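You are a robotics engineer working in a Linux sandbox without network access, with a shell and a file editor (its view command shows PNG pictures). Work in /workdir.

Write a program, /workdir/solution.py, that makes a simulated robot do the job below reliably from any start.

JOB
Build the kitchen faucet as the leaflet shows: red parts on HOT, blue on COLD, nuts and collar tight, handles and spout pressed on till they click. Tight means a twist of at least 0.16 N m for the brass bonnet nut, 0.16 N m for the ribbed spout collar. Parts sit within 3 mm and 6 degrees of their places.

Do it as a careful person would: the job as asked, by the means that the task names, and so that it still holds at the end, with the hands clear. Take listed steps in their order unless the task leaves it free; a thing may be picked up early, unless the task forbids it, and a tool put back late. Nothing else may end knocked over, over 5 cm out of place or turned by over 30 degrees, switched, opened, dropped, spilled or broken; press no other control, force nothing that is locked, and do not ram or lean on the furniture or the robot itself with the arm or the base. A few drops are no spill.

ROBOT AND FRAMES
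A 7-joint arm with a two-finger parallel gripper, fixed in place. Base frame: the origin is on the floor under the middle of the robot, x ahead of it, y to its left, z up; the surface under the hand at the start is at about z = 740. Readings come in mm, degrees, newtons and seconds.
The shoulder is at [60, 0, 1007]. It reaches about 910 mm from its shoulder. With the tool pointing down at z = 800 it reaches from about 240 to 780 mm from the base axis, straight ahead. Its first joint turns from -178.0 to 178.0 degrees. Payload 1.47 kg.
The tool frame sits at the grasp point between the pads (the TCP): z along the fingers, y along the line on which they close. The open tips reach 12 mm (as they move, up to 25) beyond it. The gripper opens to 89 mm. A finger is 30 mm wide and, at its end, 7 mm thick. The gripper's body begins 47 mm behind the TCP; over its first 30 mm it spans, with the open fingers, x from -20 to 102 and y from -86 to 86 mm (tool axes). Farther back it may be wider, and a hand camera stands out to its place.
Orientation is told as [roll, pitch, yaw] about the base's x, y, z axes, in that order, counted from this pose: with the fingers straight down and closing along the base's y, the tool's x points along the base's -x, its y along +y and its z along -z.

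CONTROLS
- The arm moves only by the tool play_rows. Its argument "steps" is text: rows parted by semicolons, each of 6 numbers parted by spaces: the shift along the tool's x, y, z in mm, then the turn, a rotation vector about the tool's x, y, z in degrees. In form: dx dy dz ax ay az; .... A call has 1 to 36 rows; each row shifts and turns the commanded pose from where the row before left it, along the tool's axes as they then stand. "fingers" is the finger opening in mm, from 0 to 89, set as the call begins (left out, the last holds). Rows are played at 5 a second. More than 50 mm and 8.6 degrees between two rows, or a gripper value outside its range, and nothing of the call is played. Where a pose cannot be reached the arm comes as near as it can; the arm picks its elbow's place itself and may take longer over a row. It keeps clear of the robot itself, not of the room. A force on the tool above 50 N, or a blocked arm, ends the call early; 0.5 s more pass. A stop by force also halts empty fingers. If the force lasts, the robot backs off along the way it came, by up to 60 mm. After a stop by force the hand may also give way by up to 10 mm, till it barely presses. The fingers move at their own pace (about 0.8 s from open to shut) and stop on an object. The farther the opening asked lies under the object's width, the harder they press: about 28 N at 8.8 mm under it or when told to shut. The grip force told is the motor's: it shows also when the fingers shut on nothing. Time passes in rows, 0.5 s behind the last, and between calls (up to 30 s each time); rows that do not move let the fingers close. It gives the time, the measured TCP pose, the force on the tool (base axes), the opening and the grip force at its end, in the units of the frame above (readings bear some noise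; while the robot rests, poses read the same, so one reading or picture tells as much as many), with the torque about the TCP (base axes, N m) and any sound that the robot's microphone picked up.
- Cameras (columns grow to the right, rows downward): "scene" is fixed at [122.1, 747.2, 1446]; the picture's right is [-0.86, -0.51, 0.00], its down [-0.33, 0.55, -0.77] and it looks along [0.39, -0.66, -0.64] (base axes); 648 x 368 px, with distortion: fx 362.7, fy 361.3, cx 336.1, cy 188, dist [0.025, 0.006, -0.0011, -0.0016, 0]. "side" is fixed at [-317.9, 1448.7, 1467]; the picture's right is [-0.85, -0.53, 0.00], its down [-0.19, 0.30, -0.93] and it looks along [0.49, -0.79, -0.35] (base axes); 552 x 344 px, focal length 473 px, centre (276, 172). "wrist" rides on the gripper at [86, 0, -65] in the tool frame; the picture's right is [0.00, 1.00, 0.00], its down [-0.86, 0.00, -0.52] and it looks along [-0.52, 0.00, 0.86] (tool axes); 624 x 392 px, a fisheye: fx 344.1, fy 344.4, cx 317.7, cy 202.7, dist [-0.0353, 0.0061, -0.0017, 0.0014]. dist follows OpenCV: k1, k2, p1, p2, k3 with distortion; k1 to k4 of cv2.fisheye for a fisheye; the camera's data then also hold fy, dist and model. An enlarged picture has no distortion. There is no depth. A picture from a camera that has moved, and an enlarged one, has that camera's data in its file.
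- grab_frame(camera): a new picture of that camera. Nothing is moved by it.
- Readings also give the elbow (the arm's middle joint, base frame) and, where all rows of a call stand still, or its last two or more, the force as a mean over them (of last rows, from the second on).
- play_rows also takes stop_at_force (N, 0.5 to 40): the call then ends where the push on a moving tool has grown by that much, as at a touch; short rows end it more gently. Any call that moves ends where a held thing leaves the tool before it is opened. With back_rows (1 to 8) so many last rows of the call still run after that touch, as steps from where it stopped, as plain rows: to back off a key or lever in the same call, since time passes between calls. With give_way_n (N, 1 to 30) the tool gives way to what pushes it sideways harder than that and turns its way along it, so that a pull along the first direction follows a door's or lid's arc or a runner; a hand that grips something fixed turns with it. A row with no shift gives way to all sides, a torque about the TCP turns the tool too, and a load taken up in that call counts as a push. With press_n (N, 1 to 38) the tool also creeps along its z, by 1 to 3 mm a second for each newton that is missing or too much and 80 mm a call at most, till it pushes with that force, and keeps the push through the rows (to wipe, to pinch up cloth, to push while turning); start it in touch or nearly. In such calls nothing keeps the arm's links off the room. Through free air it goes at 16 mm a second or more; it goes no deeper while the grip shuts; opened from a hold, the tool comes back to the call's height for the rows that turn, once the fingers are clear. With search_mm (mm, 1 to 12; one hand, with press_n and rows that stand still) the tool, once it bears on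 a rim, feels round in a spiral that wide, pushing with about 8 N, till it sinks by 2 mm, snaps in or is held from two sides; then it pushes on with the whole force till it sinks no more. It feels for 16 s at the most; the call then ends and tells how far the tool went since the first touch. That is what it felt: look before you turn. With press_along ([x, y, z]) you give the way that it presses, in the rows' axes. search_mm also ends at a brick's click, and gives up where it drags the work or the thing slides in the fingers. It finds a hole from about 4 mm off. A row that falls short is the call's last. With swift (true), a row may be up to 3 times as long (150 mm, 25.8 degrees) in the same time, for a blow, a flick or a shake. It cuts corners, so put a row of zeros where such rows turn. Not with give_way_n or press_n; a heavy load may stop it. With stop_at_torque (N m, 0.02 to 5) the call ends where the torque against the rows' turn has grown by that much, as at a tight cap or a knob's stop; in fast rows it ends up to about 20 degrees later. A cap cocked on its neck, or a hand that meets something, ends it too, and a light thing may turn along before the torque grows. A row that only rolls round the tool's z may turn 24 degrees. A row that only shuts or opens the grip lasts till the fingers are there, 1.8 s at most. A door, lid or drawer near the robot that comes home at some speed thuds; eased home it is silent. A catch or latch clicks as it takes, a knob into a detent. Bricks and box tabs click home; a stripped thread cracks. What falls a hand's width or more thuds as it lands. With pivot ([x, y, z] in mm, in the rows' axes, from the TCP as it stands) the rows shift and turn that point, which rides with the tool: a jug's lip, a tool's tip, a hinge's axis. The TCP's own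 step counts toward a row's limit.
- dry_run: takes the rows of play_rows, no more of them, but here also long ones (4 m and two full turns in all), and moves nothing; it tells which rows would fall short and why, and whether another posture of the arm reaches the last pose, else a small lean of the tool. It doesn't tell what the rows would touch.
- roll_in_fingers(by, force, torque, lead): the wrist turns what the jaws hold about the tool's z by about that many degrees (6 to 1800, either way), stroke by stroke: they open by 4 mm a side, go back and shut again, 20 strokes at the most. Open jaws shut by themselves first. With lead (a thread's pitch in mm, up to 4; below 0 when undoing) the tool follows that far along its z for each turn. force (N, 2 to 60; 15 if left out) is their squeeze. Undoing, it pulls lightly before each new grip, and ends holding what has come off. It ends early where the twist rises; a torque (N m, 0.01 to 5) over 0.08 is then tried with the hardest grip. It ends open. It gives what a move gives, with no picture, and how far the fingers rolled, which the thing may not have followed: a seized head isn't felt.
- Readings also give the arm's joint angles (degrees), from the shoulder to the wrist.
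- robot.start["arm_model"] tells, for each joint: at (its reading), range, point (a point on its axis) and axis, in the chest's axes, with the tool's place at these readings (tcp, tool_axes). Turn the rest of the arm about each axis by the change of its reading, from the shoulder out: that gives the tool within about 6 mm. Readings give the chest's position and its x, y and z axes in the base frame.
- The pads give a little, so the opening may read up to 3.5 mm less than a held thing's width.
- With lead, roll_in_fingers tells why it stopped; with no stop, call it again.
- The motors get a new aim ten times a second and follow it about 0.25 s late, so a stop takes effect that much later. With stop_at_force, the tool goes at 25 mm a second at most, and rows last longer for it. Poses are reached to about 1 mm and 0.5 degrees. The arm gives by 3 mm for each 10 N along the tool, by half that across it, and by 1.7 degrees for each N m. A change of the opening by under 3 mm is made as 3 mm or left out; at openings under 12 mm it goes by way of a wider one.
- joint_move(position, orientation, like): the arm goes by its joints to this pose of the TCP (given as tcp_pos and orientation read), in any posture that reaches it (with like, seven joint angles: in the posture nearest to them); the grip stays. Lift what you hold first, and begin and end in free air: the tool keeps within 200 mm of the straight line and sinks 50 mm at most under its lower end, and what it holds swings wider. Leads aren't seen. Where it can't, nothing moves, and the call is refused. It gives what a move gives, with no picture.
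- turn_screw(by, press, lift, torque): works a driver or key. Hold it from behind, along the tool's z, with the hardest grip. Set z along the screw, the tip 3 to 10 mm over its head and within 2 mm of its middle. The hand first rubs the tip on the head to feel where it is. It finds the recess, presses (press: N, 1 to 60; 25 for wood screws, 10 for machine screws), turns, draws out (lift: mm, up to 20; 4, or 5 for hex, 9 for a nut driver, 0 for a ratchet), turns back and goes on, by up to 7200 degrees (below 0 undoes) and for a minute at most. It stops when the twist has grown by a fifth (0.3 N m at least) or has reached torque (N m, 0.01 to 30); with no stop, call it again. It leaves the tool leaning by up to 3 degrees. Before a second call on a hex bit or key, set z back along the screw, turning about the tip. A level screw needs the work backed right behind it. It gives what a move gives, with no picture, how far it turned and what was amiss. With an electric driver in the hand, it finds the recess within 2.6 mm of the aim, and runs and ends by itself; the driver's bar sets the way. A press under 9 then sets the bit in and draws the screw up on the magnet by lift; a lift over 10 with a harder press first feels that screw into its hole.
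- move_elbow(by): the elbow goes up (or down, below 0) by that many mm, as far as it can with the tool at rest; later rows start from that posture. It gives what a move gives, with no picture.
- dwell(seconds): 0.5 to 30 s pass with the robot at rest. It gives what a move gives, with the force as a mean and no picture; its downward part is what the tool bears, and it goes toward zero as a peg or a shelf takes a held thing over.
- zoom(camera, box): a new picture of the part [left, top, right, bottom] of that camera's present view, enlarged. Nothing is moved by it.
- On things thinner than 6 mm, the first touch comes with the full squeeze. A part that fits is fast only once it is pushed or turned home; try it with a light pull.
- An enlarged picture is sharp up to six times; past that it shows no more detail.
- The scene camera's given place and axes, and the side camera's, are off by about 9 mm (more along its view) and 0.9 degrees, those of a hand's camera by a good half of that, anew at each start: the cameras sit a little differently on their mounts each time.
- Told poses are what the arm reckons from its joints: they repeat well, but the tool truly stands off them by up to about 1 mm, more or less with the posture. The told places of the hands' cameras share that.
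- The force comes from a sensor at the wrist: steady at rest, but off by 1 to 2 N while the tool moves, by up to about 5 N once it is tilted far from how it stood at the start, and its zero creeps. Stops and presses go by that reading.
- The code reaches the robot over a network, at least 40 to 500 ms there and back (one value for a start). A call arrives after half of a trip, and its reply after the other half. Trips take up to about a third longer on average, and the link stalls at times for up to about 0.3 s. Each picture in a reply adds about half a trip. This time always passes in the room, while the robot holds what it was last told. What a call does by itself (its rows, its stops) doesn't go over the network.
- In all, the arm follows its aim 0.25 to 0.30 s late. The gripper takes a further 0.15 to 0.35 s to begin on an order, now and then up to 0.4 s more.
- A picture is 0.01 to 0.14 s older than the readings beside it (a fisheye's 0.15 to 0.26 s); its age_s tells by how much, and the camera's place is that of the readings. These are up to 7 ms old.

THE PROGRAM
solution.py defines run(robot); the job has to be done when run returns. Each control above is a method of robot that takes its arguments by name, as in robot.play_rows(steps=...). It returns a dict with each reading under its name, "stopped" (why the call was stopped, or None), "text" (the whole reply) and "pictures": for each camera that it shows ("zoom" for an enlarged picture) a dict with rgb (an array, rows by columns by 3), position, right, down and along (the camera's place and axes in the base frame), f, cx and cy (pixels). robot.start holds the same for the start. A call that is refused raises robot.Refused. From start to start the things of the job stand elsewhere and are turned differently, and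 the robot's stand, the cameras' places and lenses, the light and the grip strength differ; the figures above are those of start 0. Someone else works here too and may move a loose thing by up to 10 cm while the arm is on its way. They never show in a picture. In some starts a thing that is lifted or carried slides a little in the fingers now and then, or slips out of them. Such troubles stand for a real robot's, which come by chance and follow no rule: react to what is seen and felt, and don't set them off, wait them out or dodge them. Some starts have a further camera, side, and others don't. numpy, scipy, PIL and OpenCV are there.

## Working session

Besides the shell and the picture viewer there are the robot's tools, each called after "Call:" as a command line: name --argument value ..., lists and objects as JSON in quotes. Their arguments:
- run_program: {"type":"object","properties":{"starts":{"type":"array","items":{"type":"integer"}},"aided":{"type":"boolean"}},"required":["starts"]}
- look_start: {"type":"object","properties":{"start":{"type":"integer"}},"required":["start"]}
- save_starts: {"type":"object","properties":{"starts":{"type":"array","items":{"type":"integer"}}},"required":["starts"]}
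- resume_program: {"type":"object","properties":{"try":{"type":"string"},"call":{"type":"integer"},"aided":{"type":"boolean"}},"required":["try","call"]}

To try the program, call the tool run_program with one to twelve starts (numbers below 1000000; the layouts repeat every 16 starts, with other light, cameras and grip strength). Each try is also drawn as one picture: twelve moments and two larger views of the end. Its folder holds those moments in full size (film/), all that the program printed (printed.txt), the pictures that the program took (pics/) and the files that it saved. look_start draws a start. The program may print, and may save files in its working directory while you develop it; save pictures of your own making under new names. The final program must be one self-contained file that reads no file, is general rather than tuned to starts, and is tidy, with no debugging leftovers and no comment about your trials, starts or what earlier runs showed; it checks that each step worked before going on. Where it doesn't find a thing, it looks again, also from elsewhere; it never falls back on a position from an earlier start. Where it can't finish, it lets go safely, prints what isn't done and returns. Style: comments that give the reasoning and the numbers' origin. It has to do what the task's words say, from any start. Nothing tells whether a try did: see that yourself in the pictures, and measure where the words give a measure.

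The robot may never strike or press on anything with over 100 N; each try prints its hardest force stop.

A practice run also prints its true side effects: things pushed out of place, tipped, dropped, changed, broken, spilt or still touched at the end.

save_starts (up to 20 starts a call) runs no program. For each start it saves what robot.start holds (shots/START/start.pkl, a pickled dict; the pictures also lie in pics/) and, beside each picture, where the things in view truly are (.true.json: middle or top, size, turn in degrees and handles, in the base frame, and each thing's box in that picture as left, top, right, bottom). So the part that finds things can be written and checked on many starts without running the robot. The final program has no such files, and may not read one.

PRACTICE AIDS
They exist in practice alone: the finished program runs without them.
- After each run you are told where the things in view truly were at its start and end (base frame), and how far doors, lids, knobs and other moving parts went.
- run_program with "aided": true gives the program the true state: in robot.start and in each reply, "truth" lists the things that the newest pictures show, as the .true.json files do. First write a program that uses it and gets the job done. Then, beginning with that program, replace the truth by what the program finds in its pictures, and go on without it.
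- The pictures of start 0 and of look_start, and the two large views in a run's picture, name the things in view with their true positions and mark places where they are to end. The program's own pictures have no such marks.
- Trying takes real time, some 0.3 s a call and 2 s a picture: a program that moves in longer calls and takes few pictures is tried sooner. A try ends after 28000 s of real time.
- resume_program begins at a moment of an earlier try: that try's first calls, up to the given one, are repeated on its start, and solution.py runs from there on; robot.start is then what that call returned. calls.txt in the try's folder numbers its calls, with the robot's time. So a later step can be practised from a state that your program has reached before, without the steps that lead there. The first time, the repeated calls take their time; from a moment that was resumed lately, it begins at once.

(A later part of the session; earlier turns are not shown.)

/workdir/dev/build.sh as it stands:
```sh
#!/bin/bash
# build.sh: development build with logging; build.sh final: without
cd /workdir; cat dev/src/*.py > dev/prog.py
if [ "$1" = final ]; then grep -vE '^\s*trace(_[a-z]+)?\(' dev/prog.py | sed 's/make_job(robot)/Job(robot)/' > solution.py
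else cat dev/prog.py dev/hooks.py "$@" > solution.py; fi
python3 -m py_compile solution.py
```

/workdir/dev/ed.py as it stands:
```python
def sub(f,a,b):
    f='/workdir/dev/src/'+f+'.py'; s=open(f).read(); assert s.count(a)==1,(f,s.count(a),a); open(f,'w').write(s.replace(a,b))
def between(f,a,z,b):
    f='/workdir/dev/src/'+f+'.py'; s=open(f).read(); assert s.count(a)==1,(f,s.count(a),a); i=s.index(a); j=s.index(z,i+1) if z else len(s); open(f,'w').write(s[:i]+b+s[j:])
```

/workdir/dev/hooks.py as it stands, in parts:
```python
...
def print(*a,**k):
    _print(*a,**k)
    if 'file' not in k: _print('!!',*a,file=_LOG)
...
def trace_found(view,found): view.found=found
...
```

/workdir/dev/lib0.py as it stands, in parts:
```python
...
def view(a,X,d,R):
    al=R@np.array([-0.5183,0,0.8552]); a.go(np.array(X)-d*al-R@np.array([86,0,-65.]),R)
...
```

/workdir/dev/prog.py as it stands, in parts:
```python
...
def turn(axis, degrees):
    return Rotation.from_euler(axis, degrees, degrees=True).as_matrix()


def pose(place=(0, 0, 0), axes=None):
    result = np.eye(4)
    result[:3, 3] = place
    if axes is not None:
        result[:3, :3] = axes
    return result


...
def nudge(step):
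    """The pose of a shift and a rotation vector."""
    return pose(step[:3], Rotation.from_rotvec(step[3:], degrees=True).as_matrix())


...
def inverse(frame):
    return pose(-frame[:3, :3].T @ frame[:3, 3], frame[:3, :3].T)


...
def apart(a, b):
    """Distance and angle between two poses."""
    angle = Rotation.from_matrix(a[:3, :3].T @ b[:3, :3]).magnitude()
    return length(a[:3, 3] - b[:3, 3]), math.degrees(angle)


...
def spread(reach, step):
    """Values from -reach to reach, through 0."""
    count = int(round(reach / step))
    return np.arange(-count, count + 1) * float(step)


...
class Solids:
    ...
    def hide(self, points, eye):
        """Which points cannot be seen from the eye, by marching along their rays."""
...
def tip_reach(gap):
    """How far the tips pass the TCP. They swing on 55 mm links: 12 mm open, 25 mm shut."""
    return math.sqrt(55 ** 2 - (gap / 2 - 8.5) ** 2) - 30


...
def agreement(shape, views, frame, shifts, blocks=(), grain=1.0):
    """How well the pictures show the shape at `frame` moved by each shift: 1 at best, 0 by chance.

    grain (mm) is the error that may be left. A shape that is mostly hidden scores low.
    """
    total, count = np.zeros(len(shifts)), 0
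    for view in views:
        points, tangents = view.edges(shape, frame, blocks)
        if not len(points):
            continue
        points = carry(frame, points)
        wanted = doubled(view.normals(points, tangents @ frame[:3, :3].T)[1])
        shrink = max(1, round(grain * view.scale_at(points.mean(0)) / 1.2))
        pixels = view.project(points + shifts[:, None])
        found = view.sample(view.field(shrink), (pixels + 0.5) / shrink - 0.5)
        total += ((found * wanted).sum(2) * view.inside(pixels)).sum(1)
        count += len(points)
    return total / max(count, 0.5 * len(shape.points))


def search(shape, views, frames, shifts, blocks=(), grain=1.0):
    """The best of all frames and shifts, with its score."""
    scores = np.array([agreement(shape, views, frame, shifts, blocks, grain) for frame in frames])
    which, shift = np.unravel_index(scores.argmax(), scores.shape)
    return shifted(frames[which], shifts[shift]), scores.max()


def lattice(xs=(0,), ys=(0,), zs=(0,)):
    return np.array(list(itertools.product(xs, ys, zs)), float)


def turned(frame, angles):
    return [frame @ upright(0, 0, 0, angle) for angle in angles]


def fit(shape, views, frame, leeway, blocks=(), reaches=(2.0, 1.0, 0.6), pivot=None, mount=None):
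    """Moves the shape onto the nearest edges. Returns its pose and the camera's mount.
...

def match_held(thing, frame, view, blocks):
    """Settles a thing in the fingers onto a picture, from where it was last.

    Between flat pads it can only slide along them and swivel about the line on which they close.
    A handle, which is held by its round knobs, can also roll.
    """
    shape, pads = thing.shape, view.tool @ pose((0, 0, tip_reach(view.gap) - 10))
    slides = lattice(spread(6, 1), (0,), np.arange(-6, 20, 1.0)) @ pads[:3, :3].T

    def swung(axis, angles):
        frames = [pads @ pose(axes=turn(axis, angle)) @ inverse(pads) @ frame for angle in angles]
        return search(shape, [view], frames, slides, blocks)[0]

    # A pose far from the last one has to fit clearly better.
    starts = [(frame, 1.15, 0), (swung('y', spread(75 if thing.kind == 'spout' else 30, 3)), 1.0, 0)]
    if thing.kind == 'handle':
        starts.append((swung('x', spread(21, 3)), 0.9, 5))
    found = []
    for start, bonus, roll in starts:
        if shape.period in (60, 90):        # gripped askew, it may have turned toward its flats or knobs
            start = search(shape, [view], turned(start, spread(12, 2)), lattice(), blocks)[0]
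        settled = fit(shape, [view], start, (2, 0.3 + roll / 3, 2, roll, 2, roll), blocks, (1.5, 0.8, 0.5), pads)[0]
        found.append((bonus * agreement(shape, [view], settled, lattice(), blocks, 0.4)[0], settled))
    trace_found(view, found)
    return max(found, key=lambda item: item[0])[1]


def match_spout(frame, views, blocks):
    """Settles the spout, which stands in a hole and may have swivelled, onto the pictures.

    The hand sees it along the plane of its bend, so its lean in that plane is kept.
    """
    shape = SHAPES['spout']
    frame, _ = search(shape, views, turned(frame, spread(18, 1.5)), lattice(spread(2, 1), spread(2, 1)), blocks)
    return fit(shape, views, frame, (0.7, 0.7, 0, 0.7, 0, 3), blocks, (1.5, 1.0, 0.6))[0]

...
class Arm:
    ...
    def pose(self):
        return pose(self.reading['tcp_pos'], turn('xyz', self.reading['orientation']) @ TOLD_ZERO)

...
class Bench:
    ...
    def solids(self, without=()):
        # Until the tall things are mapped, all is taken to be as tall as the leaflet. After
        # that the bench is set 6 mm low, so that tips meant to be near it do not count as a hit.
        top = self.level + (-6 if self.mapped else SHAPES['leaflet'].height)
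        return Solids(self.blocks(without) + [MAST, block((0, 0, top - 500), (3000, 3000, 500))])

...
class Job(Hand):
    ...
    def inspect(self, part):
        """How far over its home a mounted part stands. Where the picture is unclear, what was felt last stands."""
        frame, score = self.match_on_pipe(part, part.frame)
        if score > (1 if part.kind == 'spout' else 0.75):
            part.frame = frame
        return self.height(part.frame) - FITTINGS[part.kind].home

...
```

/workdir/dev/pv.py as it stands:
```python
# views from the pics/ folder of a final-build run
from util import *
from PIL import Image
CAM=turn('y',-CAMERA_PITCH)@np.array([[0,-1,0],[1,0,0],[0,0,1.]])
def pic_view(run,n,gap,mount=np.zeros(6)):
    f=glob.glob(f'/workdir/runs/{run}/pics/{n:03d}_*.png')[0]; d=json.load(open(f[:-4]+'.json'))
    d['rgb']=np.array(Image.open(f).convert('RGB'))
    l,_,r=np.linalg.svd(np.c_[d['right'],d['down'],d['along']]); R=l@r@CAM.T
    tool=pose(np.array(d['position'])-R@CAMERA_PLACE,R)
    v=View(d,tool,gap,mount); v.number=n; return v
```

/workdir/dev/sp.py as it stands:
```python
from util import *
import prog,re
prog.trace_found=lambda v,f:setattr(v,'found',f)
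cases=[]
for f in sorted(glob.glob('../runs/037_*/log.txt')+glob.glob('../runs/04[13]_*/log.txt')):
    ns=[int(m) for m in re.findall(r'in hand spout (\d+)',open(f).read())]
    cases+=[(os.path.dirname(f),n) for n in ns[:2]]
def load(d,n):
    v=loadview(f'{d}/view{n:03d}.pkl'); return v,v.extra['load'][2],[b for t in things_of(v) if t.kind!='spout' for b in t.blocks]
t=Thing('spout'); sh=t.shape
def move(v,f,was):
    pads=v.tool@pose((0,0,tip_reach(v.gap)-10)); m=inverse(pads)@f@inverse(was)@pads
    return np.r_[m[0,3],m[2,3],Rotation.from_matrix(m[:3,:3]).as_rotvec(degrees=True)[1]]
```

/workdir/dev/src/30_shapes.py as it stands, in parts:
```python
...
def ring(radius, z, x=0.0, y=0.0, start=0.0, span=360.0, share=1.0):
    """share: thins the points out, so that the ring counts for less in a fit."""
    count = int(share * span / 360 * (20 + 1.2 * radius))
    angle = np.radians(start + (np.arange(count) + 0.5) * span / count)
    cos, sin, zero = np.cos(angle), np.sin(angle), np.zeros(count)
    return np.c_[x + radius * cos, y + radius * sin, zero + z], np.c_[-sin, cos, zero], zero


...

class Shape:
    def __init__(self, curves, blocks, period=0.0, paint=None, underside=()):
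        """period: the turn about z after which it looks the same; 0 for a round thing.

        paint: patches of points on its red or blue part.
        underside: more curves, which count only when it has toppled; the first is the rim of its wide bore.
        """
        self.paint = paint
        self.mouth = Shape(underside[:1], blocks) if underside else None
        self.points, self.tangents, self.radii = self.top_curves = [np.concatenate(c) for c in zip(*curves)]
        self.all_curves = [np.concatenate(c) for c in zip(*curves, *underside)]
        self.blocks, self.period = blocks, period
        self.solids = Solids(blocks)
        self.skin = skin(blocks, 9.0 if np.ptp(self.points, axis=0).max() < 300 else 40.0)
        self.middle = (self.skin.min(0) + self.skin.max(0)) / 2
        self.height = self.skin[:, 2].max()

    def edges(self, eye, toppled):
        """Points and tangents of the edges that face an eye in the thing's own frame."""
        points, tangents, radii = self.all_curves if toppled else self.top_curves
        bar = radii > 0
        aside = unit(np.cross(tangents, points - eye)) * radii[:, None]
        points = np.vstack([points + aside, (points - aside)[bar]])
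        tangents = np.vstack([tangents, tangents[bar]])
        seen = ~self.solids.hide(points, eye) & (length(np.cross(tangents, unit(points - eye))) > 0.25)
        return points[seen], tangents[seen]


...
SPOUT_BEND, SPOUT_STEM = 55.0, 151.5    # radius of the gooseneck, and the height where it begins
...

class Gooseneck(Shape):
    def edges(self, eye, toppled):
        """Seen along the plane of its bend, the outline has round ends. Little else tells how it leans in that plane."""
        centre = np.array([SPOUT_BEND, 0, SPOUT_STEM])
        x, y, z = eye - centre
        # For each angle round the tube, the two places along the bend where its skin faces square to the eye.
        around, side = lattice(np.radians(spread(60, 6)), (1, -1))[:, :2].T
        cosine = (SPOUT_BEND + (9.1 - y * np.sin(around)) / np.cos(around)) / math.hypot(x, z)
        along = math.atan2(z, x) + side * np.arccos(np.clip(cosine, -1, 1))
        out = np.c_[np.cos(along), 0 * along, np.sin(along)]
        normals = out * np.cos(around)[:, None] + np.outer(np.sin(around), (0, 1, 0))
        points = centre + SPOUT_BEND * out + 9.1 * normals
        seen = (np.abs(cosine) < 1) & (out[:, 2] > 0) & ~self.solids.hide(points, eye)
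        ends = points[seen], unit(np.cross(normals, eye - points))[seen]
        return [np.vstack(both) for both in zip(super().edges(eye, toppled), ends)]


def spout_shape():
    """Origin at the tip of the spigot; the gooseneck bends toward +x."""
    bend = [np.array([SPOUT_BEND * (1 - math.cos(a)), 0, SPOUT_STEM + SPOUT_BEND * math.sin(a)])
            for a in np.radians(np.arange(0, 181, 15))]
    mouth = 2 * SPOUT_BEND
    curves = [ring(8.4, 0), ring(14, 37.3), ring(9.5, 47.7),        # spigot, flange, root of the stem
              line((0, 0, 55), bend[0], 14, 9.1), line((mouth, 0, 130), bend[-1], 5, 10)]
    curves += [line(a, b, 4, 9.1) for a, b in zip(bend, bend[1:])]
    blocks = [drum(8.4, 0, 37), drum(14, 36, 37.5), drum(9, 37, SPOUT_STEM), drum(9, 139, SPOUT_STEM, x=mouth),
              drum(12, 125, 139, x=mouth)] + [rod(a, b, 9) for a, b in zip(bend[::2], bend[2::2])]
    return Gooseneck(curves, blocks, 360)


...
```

View /tmp/a.png

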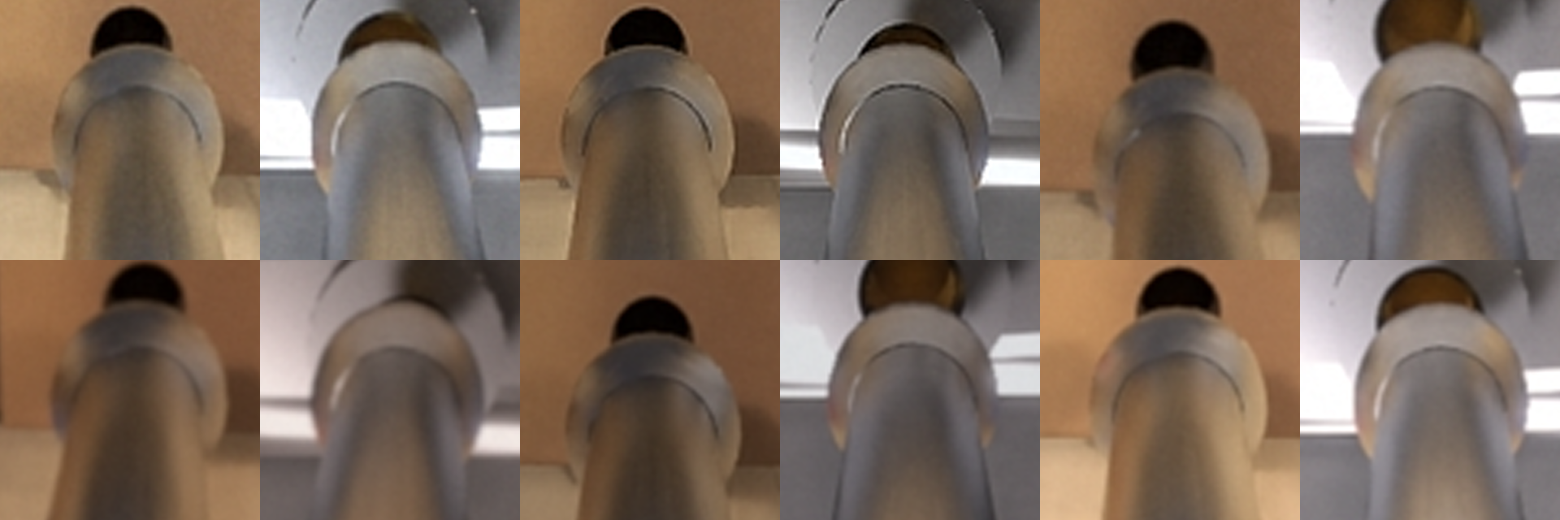

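```bash
cd /workdir/dev && cat > /tmp/e5.py <<'E'
import sys; sys.path.insert(0,'/workdir/dev')
from ed import *
sub('30_shapes',"    curves = [ring(8.4, 0), ring(14, 37.3), ring(9.5, 47.7),        # spigot, flange, root of the stem","    curves = [ring(14, 37.3, share=2), ring(9.5, 47.7, share=2),        # flange, root of the stem")
sub('40_vision',"    return total / max(count, 0.5 * len(shape.points))","    return total / max(count, shape.expected * len(shape.points))")
sub('30_shapes',"""class Shape:
    def __init__""","""class Shape:
    expected = 0.5      # share of its points that a picture should show

    def __init__""")
sub('30_shapes',"""class Gooseneck(Shape):
""","""class Gooseneck(Shape):
    expected = 0.9      # else a pose that hides the stem behind the bend would fit nearly as well

""")
between('45_finding',"def match_held(","def match_spout(",'''def match_held(thing, frame, view, blocks):
    """Settles a thing in the fingers onto a picture, from where it was last.

    Between flat pads it can only slide along them and swivel about the line on which they close.
    A handle, which is held by its round knobs, can also roll; the long spout a very little.
    """
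    shape, pads = thing.shape, view.tool @ pose((0, 0, tip_reach(view.gap) - 10))
    slides = lattice(spread(6, 1), (0,), np.arange(-6, 20, 1.0))

    def swung(start, rolls, swivels, shifts=slides, grain=1.0):
        frames = [pads @ pose(axes=turn('xy', both)) @ inverse(pads) @ start for both in itertools.product(rolls, swivels)]
        return search(shape, [view], frames, shifts @ pads[:3, :3].T, blocks, grain)[0]

    # A pose far from the last one has to fit clearly better.
    starts = [(frame, 1.15, 0), (swung(frame, (0,), spread(75 if thing.kind == 'spout' else 30, 3)), 1.0, 0)]
    if thing.kind == 'handle':
        starts.append((swung(frame, spread(21, 3), (0,)), 0.9, 5))
    found = []
    for start, bonus, roll in starts:
        if shape.period in (60, 90):        # gripped askew, it may have turned toward its flats or knobs
            start = search(shape, [view], turned(start, spread(12, 2)), lattice(), blocks)[0]
        if thing.kind == 'spout':           # a third of a degree is a millimetre at its spigot
            start, roll = swung(start, spread(1, 0.33), spread(3.3, 0.33), lattice(spread(3, 0.5), (0,), spread(3, 1)), 0.5), 0.5
        settled = fit(shape, [view], start, (2, 0.3 + roll / 3, 2, roll, 2, roll), blocks, (1.5, 0.8, 0.5), pads)[0]
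        found.append((bonus * agreement(shape, [view], settled, lattice(), blocks, 0.4)[0], settled))
    trace_found(view, found)
    return max(found, key=lambda item: item[0])[1]


''')
E
python3 /tmp/e5.py && ./build.sh && cat > x.py <<'E'
from sp import *
import sys
for d in sorted({c[0] for c in cases if '043' not in c[0]})[int(sys.argv[1])::2]:
    ns=[int(m) for m in re.findall(r'in hand spout (\d+)',open(d+'/log.txt').read())]
    v,hold,blocks=load(d,ns[-1]); 
    l=[l for l in open(d+'/log.txt') if l.startswith('  in hand spout')][-1]; g=re.findall(r'\[([^\]]*)\]',l)
    pads=pose((0,0,tip_reach(v.gap)-10)); last=pads@nudge(np.r_[np.array(g[-2].split(),float),np.array(g[-1].split(),float)])@inverse(pads)@hold
    o=d[8:]; hold=None
    for n in ns[:2]:
        v,h,blocks=load(d,n); hold=h if hold is None else hold; t0=time.time(); f=match_held(t,v.tool@hold,v,blocks); hold=inverse(v.tool)@f; m=inverse(last)@hold
        o+=' | %s %s %.1f'%(np.array([s for s,_ in v.found]),m[:3,3].round(1),Rotation.from_matrix(m[:3,:3]).as_rotvec(degrees=True)[1])
    pads=v.tool@pads; slides=lattice(spread(6,1),(0,),np.arange(-6,20,1.))@pads[:3,:3].T; far=[]
    for a in (-24,24):
        g=match_held(t,pads@pose(axes=turn('y',a))@inverse(pads)@f,v,blocks); far+=[v.found[0][0],apart(f,g)[0]]
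    print(o,'| from afar',np.array(far),round(time.time()-t0),flush=True)
E
(python3 x.py 0 > /tmp/o0 & python3 x.py 1 > /tmp/o1; wait); cat /tmp/o0 /tmp/o1
```

```text
037_start66 | [0.72 0.63] [ 0.1  0.8 -1.7] -0.3 | [0.74 0.65] [ 0.8  0.3 -1.8] -0.6 | from afar [0.3  0.09 0.19 0.09] 15
037_start69 | [0.76 0.65] [ 2.  -1.  -3.4] -1.4 | [0.77 0.67] [ 1.8 -1.7 -3.6] -1.4 | from afar [0.21 0.01 0.18 0.01] 13
037_start83 | [0.71 0.62] [-0.4  1.  -1.4] -0.3 | [0.78 0.68] [ 0.7  0.4 -1.3] -0.5 | from afar [0.27 0.02 0.29 0.02] 14
041_start80 | [0.77 0.67] [ 0.   0.7 -2. ] -0.4 | [0.8 0.7] [ 0.9  1.4 -1.9] -0.7 | from afar [0.3  0.04 0.13 0.04] 13
041_start85 | [0.76 0.66] [ 1.  -0.1 -1.6] -0.5 | [0.76 0.66] [ 0.8  0.1 -1.7] -0.6 | from afar [0.27 0.01 0.18 0.01] 13
041_start87 | [0.7  0.61] [5.  1.7 0.4] -1.9 | [0.74 0.64] [ 1.   0.9 -2.6] -0.9 | from afar [0.28 0.05 0.16 0.05] 16
041_start89 | [0.67 0.58] [ 0.1  0.3 -0.7] -0.1 | [0.83 0.72] [ 0.3 -0.2 -0.8] -0.3 | from afar [0.23 0.01 0.17 0.01] 15
041_start93 | [0.81 0.7 ] [ 0.6  0.8 -1.7] -0.5 | [0.77 0.67] [ 1.   1.1 -1.7] -0.7 | from afar [0.28 0.08 0.15 0.08] 16
037_start68 | [0.78 0.68] [ 0.3  1.  -1.3] -0.2 | [0.79 0.69] [ 0.6  0.4 -1.2] -0.4 | from afar [0.25 0.02 0.21 0.02] 14
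037_start74 | [0.62 0.6 ] [8.4 0.2 5.6] -1.6 | [0.54 0.55] [-0.8 -0.1 -0.2] 0.4 | from afar [0.37 0.06 0.15 0.06] 13
037_start94 | [0.64 0.56] [ 0.4  0.7 -1.8] -0.5 | [0.65 0.56] [ 1.   1.1 -1.8] -0.7 | from afar [0.28 0.06 0.05 0.06] 14
041_start81 | [0.73 0.63] [ 1.3  1.2 -1.2] -0.6 | [0.77 0.67] [ 0.8  0.3 -1.3] -0.6 | from afar [0.27 0.12 0.16 0.12] 14
041_start86 | [0.74 0.65] [ 0.1 -0.2 -1.2] -0.2 | [0.75 0.65] [ 0.4  0.1 -1.3] -0.3 | from afar [0.26 0.01 0.12 0.01] 16
041_start88 | [0.78 0.68] [ 1.   0.9 -2.5] -0.6 | [0.8 0.7] [ 1.1  1.1 -2.5] -0.7 | from afar [0.32 0.01 0.15 0.01] 14
041_start91 | [0.71 0.62] [ 0.6  0.3 -1.8] -0.5 | [0.73 0.63] [ 1.2  0.2 -1.9] -0.7 | from afar [0.18 0.03 0.07 0.03] 15
041_start95 | [0.76 0.67] [ 1.   1.8 -1.7] -0.7 | [0.77 0.67] [ 1.   1.8 -1.7] -0.8 | from afar [0.28 0.   0.16 0.  ] 14
```

```bash
cd /workdir/dev && cat > x.py <<'E'
from sp import *
import sys,inspect
src=inspect.getsource(Gooseneck.edges)
def variant(dr):
    s=src.replace('points = centre + SPOUT_BEND * out','points = centre + (SPOUT_BEND + %f) * out'%dr).replace('super().edges(','Shape.edges(self, ').replace('~self.solids.hide(points, eye)','~self.solids.hide(points+1.5*normals, eye)')
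    ns=dict(vars(prog)); exec('class A:\n'+s,ns); return ns['A'].edges
D=[]
for d in sorted({c[0] for c in cases if '043' not in c[0] and '74' not in c[0] and '69' not in c[0]}):
    ns=[int(m) for m in re.findall(r'in hand spout (\d+)',open(d+'/log.txt').read())]
    v,hold,blocks=load(d,ns[-1]); 
    l=[l for l in open(d+'/log.txt') if l.startswith('  in hand spout')][-1]; g=re.findall(r'\[([^\]]*)\]',l)
    pads=pose((0,0,tip_reach(v.gap)-10)); last=pads@nudge(np.r_[np.array(g[-2].split(),float),np.array(g[-1].split(),float)])@inverse(pads)@hold
    D.append((v,blocks,last,v.tool@pads,match_held(t,v.tool@last,v,blocks)))
for dr in (None,-1,-.5,0,.5,1,1.5):
    Gooseneck.edges=Shape.edges if dr is None else variant(dr); R=[]
    for v,blocks,last,pads,f in D:
        for _ in range(2): f=fit(sh,[v],f,(2,.5,2,.5,2,.5),blocks,(1.5,.8,.5),pads)[0]
        m=inverse(last)@inverse(v.tool)@f; R.append(np.r_[m[:3,3],Rotation.from_matrix(m[:3,:3]).as_rotvec(degrees=True)[1],agreement(sh,[v],f,lattice(),blocks,.4)[0]])
    print(dr,np.mean(R,0),np.std(R,0))
E
python3 x.py; grep -h -A14 '^foot spout' ../runs/041_start8[015]/log.txt | grep -v ' q ' | cut -c1-120 | head -40
```

```text
None [ 0.59  0.79 -1.02 -0.42  0.58] [0.24 0.59 0.52 0.16 0.03]
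-1 [ 0.44  0.77 -0.49 -0.31  0.66] [0.23 0.56 0.45 0.16 0.04]
-0.5 [ 0.64  0.74 -1.08 -0.46  0.66] [0.24 0.56 0.44 0.16 0.04]
0 [ 0.83  0.72 -1.67 -0.59  0.66] [0.25 0.56 0.44 0.17 0.04]
0.5 [ 1.01  0.71 -2.27 -0.71  0.66] [0.27 0.57 0.45 0.17 0.04]
1 [ 1.17  0.71 -2.8  -0.82  0.65] [0.28 0.58 0.49 0.17 0.04]
1.5 [ 0.84  0.73 -1.75 -0.61  0.6 ] [0.28 0.58 0.92 0.19 0.05]
foot spout 0 9.6
inspect spout 87 2.2 [0.   0.   9.62] -178.8
turned square spout 1.2 None 0.1
      p [ 1.2 -0.2  9.5] [-0.5 -0.   0.4] 0.6
      p [ 1.5 -0.1  9.4] [-1.   0.2  2.7] 0.5
      p [ 1.1 -0.2  9.1] [-1.3 -0.   5.7] 0.6
      p [1.  0.2 9.2] [-2.2 -1.  10.2] 0.7
      p [ 1.  -0.1  9.1] [-1.1 -0.4 12.9] 0.9
      p [ 1.2 -0.   8.7] [-2.5 -0.4 16.8] 1.0
  ## play_rows 1071.1 [528.9, 109.9, 987.4] [-0.2, 1.6, 179.7] F [6.0, 0.6, 16.2] M [-0.09, 0.01, 0.02] gap 18.6 ['heard
      p [ 4.3 -0.   8.2] [ 5.3  0.1 16.5] 1.6
inspect spout 88 2.55 [0.   0.   9.62] 179.5
CK step9 call 743 t 1079.4 real 2423
grip red handle 125.5 (0, 58, 72, np.float64(100.0))
grip red handle 125.5 (0, 58, 72, np.float64(100.0))
--
foot spout 0 9.1
inspect spout 80 2.23 [0.  0.  9.2] -179.0
      p [ 0.  -0.2  9.2] [0.4 0.2 0.4] 1.2
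      p [-0.2  0.2  9.1] [ 0.4 -0.5  3. ] 1.2
      p [-0.1  0.5  8.7] [-0.4 -0.9  7.3] 1.2
      p [-0.2  0.3  8.6] [-1.  -0.6 11. ] 1.2
      p [-0.3 -0.   8.6] [-1.1  0.1 13.6] 1.3
      p [0.4 0.5 8.5] [-1.7 -0.5 18. ] 1.4
      p [-0.3  0.2  8.4] [-0.5 -0.2 21.2] 1.6
      p [-0.3  0.3  7.9] [-1.  -0.6 24.1] 1.7
  ## play_rows 903.3 [479.1, 109.8, 985.2] [-0.1, 1.8, -179.0] F [6.1, 0.1, 24.1] M [-0.06, 0.01, -0.02] gap 18.9 ['hear
      p [2.3 0.2 7. ] [ 5.5  0.4 24.8] 2.1
inspect spout 81 2.4 [0.  0.  9.2] -179.1
CK step9 call 657 t 912.1 real 2135
grip red handle 2.9 (0, 45, 59, 0.0)
--
foot spout 0 8.7
inspect spout 90 1.79 [0.  0.  9.2] -178.8
turned square spout 1.2 None 0.02
      p [0.1 0.1 9.2] [0.6 0.1 0.6] 0.1
      p [0.2 0.1 8.8] [-0.6  0.   4.5] 0.1
      p [1.1 0.2 8.9] [-1.5  0.2  8.2] 0.1
      p [1.  0.2 8.9] [-1.6  0.4 10.8] 0.2
      p [0.8 0.4 8.5] [-1.4  0.  14.6] 0.5
```

```bash
cd /workdir; for r in 043_start1 043_start13 042_start1 042_start11 042_start2 042_start4 042_start5 042_start8 043_start2 043_start4 043_start5 043_start6; do echo "== $r"; grep -h '^checked\|FAILED' runs/$r/log.txt | awk '/^checked/{a[n++]=$0} /FAILED/{ if ($0~/not found/) {print substr($0,1,110); for(i=0;i<n;i++) printf "   %s", substr(a[i],9); print ""}; n=0}' | sed 's/  */ /g; s/\(red\|blue\) \(handle\|cartridge\)//g; s/\.[0-9]* \([-0-9]*\)\.[0-9]* *\]/ \1]/g' | cut -c1-520; done
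```

```text
== 043_start1
!! FAILED bell travel [ 0 45 94] ? not found: bell views 108 154
 nut 88 [285 460] 0 2.1 collar 96 [505 410] 0 1.77 bell 104 [577 475] 0 1.85 bell 112 [292 448] 0 0.58 bell 114 [577 323] 0 0.69 bell 116 [442 136] 0 0.22 bell 118 [451 76] 0 0.36 bell 120 [462 290] 0 0.21 bell 122 [322 177] 0 0.13 bell 124 [275 110] 0 0.07 bell 126 [614 328] 0 0.12 bell 128 [ 565 -200] 0 0.11 bell 132 [292 448] 0 0.65 bell 134 [436 141] 0 0.16 bell 136 [443 86] 0 0.16 bell 138 [576 323] 0 0.7 bell 140 [ 565 -201] 0 0.11 bell 148 [428 183] 0 0.2 bell 150 [550 167] 0 0.15 bell 152 [451 91] 0 0.32 be
!! FAILED  lift [-123 -297 -24] ? not found:  views 158 179
  162 [ 451 -171] 0 0.65  163 [ 165 -163] 0 0.0  165 [ 278 -358] 0 0.0  169 [ 425 -159] 0 0.56  177 [ 430 -169] 0 0.59  179 [261 330] 0 0.0
== 043_start13
!! FAILED  travel [ -1 -103 65] on pipe not found:  views 53 99
  43 [ 427 -116] 0 2.28  85 [754 15] 0 0.0  89 [ 693 -334] 0 0.0  91 [753 16] 0 0.0  93 [ 710 -319] 0 0.0
!! FAILED nut travel [ 0 -102 89] ? not found: nut views 165 208
 nut 107 [518 268] 180 1.48 nut 119 [514 366] 180 1.62 nut 126 [514 365] 180 1.62 nut 133 [516 363] 180 1.53 nut 140 [515 366] 180 1.66 nut 147 [456 79] 180 1.47 nut 156 [455 153] 90 1.42 nut 170 [ 597 -122] 0 0.26 nut 172 [496 25] 0 0.13 nut 174 [414 9] 0 0.21 nut 176 [ 550 -268] 0 0.1 nut 180 [ 593 -115] 0 0.3 nut 182 [710 -70] 0 0.15 nut 184 [530 28] 0 0.12 nut 186 [ 605 -208] 0 0.39  188 [ 705 -341] 0 0.0 nut 196 [570 -52] 0 0.27 nut 198 [ 594 -115] 0 0.33 nut 200 [594 22] 0 0.19  202 [ 590 -228] 0 1.56 nut 204
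!! FAILED  lift [ -36 -278 -21] ? not found:  views 241 265
 collar 219 [670 369] 0 1.37 bell 221 [687 455] 0 1.32 bell 229 [471 264] 0 1.2  237 [537 -89] 0 1.42  245 [ 555 -117] 0 0.75  247 [790 106] 0 0.0  251 [ 555 -118] 0 0.79  253 [ 653 -477] 0 0.0  255 [789 105] 0 0.0  257 [ 669 -417] 0 0.0  265 [ 555 -118] 0 0.79
== 042_start1
!! FAILED  not found: 
  33 [393 120] 90 1.93  40 [454 355] 90 1.74  54 [378 -52] 90 2.25  92 [ 577 -104] 0 0.54  94 [ 466 -272] 0 0.0  96 [ 522 -271] 0 0.0  100 [ 577 -105] 0 0.54  108 [ 578 -105] 0 0.53  116 [ 578 -105] 0 0.57  124 [586 -91] 0 0.66
== 042_start11
!! FAILED  not found: 
  34 [384 12] 0 0.0  36 [310 122] 0 0.0  40 [384 13] 0 0.0  42 [ 522 -253] 0 0.0  50 [384 13] 0 0.0  52 [ 435 -310] 0 0.0
!! FAILED  not found: 
  71 [422 4] 90 2.33  73 [ 454 -308] 0 0.0  75 [ 453 -268] 0 0.0  77 [ 429 -271] 0 0.0  81 [422 3] 90 2.22  83 [ 455 -306] 0 0.0  85 [ 461 -290] 0 0.0  87 [ 504 -225] 0 0.0  95 [423 4] 90 2.26  97 [ 448 -306] 0 0.0  105 [423 4] 90 2.25  113 [423 4] 90 2.42
== 042_start2
!! FAILED  not found: 
  34 [249 465] 90 2.18  38 [249 465] 90 1.88  42 [249 465] 90 1.86  46 [249 465] 90 1.85  50 [249 465] 90 1.81  54 [249 465] 90 1.86  60 [249 465] 90 1.87  68 [577 378] 0 0.0  70 [190 418] 90 2.63  74 [580 378] 0 0.46  76 [190 418] 90 2.65  84 [190 418] 90 2.72  86 [614 17] 0 0.0  94 [190 418] 90 2.7  96 [616 16] 0 0.0  104 [190 417] 90 2.69
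!! FAILED  not found: 
  111 [296 292] 0 0.66  113 [213 413] 0 0.0  117 [296 293] 0 0.65  119 [212 416] 0 0.0  121 [617 132] 0 0.0  129 [296 293] 0 0.52  137 [295 293] 0 0.65  145 [296 292] 0 0.53
== 042_start4
!! FAILED  not found: 
  33 [435 178] 90 1.8  40 [601 362] 90 1.99  59 [465 385] 90 2.26  65 [705 215] 0 0.0  73 [560 30] 0 0.0  81 [465 384] 90 2.19  87 [696 218] 0 0.0  95 [562 32] 0 0.0  103 [465 384] 90 1.99  107 [465 384] 90 2.14  113 [709 217] 0 0.0  121 [563 32] 0 0.0  129 [464 385] 90 2.3  135 [703 215] 0 0.0  143 [570 46] 0 0.0  151 [465 384] 90 2.37  159 [704 215] 0 0.0  167 [562 31] 0 0.0  175 [465 384] 90 2.32  183 [469 173] 0 1.79  185 [437 168] 0 0.0  189 [438 167] 0 0.48  191 [613 82] 0 0.0  199 [437 168] 0 0.51  201 [-18 
== 042_start5
== 042_start8
!! FAILED  not found: 
  34 [536 231] 0 0.0  36 [594 158] 0 0.0  40 [556 229] 0 0.76  42 [725 65] 0 0.0  50 [555 229] 0 0.71  58 [556 228] 0 0.72  66 [542 232] 0 0.68
!! FAILED  not found: 
  74 [448 269] 0 0.39  78 [456 259] 0 0.0  80 [705 106] 0 0.0  82 [707 139] 0 0.0  84 [644 670] 0 0.0  92 [446 268] 0 0.42  94 [431 272] 0 0.0  102 [451 276] 0 0.44  104 [427 280] 0 0.0  112 [451 276] 0 0.44  114 [430 270] 0 0.0
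!! FAILED  not found: 
  122 [414 285] 0 0.55  124 [552 228] 0 0.58  126 [514 1] 0 0.0  128 [297 182] 0 0.0  132 [414 285] 0 0.54  134 [552 227] 0 0.57  136 [729 51] 0 0.0  144 [397 280] 0 0.52  146 [552 228] 0 0.6  154 [408 281] 0 0.49  162 [553 227] 0 0.58  164 [397 281] 0 0.48
== 043_start2
!! FAILED collar lift [-123 174 -19] ? not found: collar views 65 101
 nut 61 [337 536] 0 1.87 collar 69 [393 174] 0 0.48 collar 71 [225 438] 0 0.15 collar 73 [321 384] 0 0.29 collar 75 [233 631] 0 0.11 collar 77 [375 175] 0 0.16 collar 81 [418 225] 0 0.18 collar 83 [394 175] 0 0.47 collar 85 [280 426] 0 0.34 collar 87 [327 577] 0 0.16 collar 89 [375 175] 0 0.16 collar 97 [271 431] 0 0.14 collar 99 [470 434] 0 0.18 collar 101 [419 265] 0 0.32
!! FAILED bell travel [-42 154 95] ? not found: bell views 104 144
 bell 108 [205 348] 0 0.15 bell 110 [ 59 529] 0 0.13 bell 112 [151 303] 0 0.12 bell 114 [370 298] 0 0.23 bell 116 [423 222] 0 0.26 bell 120 [298 399] 0 0.21 bell 122 [313 553] 0 0.15 bell 124 [208 345] 0 0.11 bell 126 [179 314] 0 0.09 bell 128 [370 298] 0 0.23 bell 130 [423 222] 0 0.25 bell 132 [380 179] 0 0.23 bell 140 [207 345] 0 0.1 bell 142 [488 441] 0 0.13 bell 144 [425 256] 0 0.19
== 043_start4
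!! FAILED  lift [ -74 -313 -48] ? not found:  views 134 154
  39 [521 413] 0 3.07 nut 62 [305 563] 0 1.91 collar 70 [149 408] 0 1.54 bell 78 [260 819] 90 1.3 bell 84 [ 70 641] 90 1.42 bell 91 [ 13 589] 90 1.17 bell 104 [159 476] 0 0.16 bell 106 [343 213] 0 0.22 bell 108 [144 481] 180 1.76  130 [316 206] 0 1.45  138 [582 127] 0 0.0  140 [482 48] 0 0.0  144 [689 80] 0 0.0  146 [647 87] 0 0.0  154 [691 205] 0 0.0
== 043_start5
!! FAILED plate travel [-47 37 96] ? not found: plate views 30 46
  36 [565 119] 0 0.0  38 [585 57] 0 0.0  40 [277 360] 0 2.76
== 043_start6
!! FAILED  travel [-31 90 89] ? not found:  views 147 164
  38 [410 242] 0 2.82  52 [536 472] 0 2.94 nut 66 [183 795] 0 1.88 nut 74 [135 561] 0 1.94 collar 83 [358 472] 0 0.16 collar 85 [379 443] 0 0.18 collar 87 [388 397] 0 0.15 collar 89 [253 548] 0 0.13 collar 91 [293 632] 0 0.11 collar 93 [187 567] 0 0.11 collar 95 [286 305] 0 0.07 collar 97 [330 308] 0 0.03 collar 99 [163 625] 0 0.08 collar 101 [638 344] 0 0.15 collar 103 [590 285] 0 0.12 collar 105 [589 206] 0 0.18 collar 107 [222 829] 90 1.61 collar 119 [168 473] 90 1.58 bell 130 [260 644] 0 1.63 bell 143 [ 37 587]
```

```bash
cd /workdir && wc -l dev/src/* && ls runs | tail -15
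```

```text
   112 dev/src/10_head.py
   194 dev/src/20_solids.py
   218 dev/src/30_shapes.py
   228 dev/src/40_vision.py
   158 dev/src/45_finding.py
   353 dev/src/50_motion.py
   317 dev/src/60_bench.py
   130 dev/src/70_grips.py
   424 dev/src/80_hand.py
   294 dev/src/90_job.py
  2428 total
043_start4
043_start5
043_start6
044_start100
044_start101
044_start102
044_start103
044_start104
044_start105
044_start106
044_start107
044_start108
044_start109
044_start110
044_start111
```

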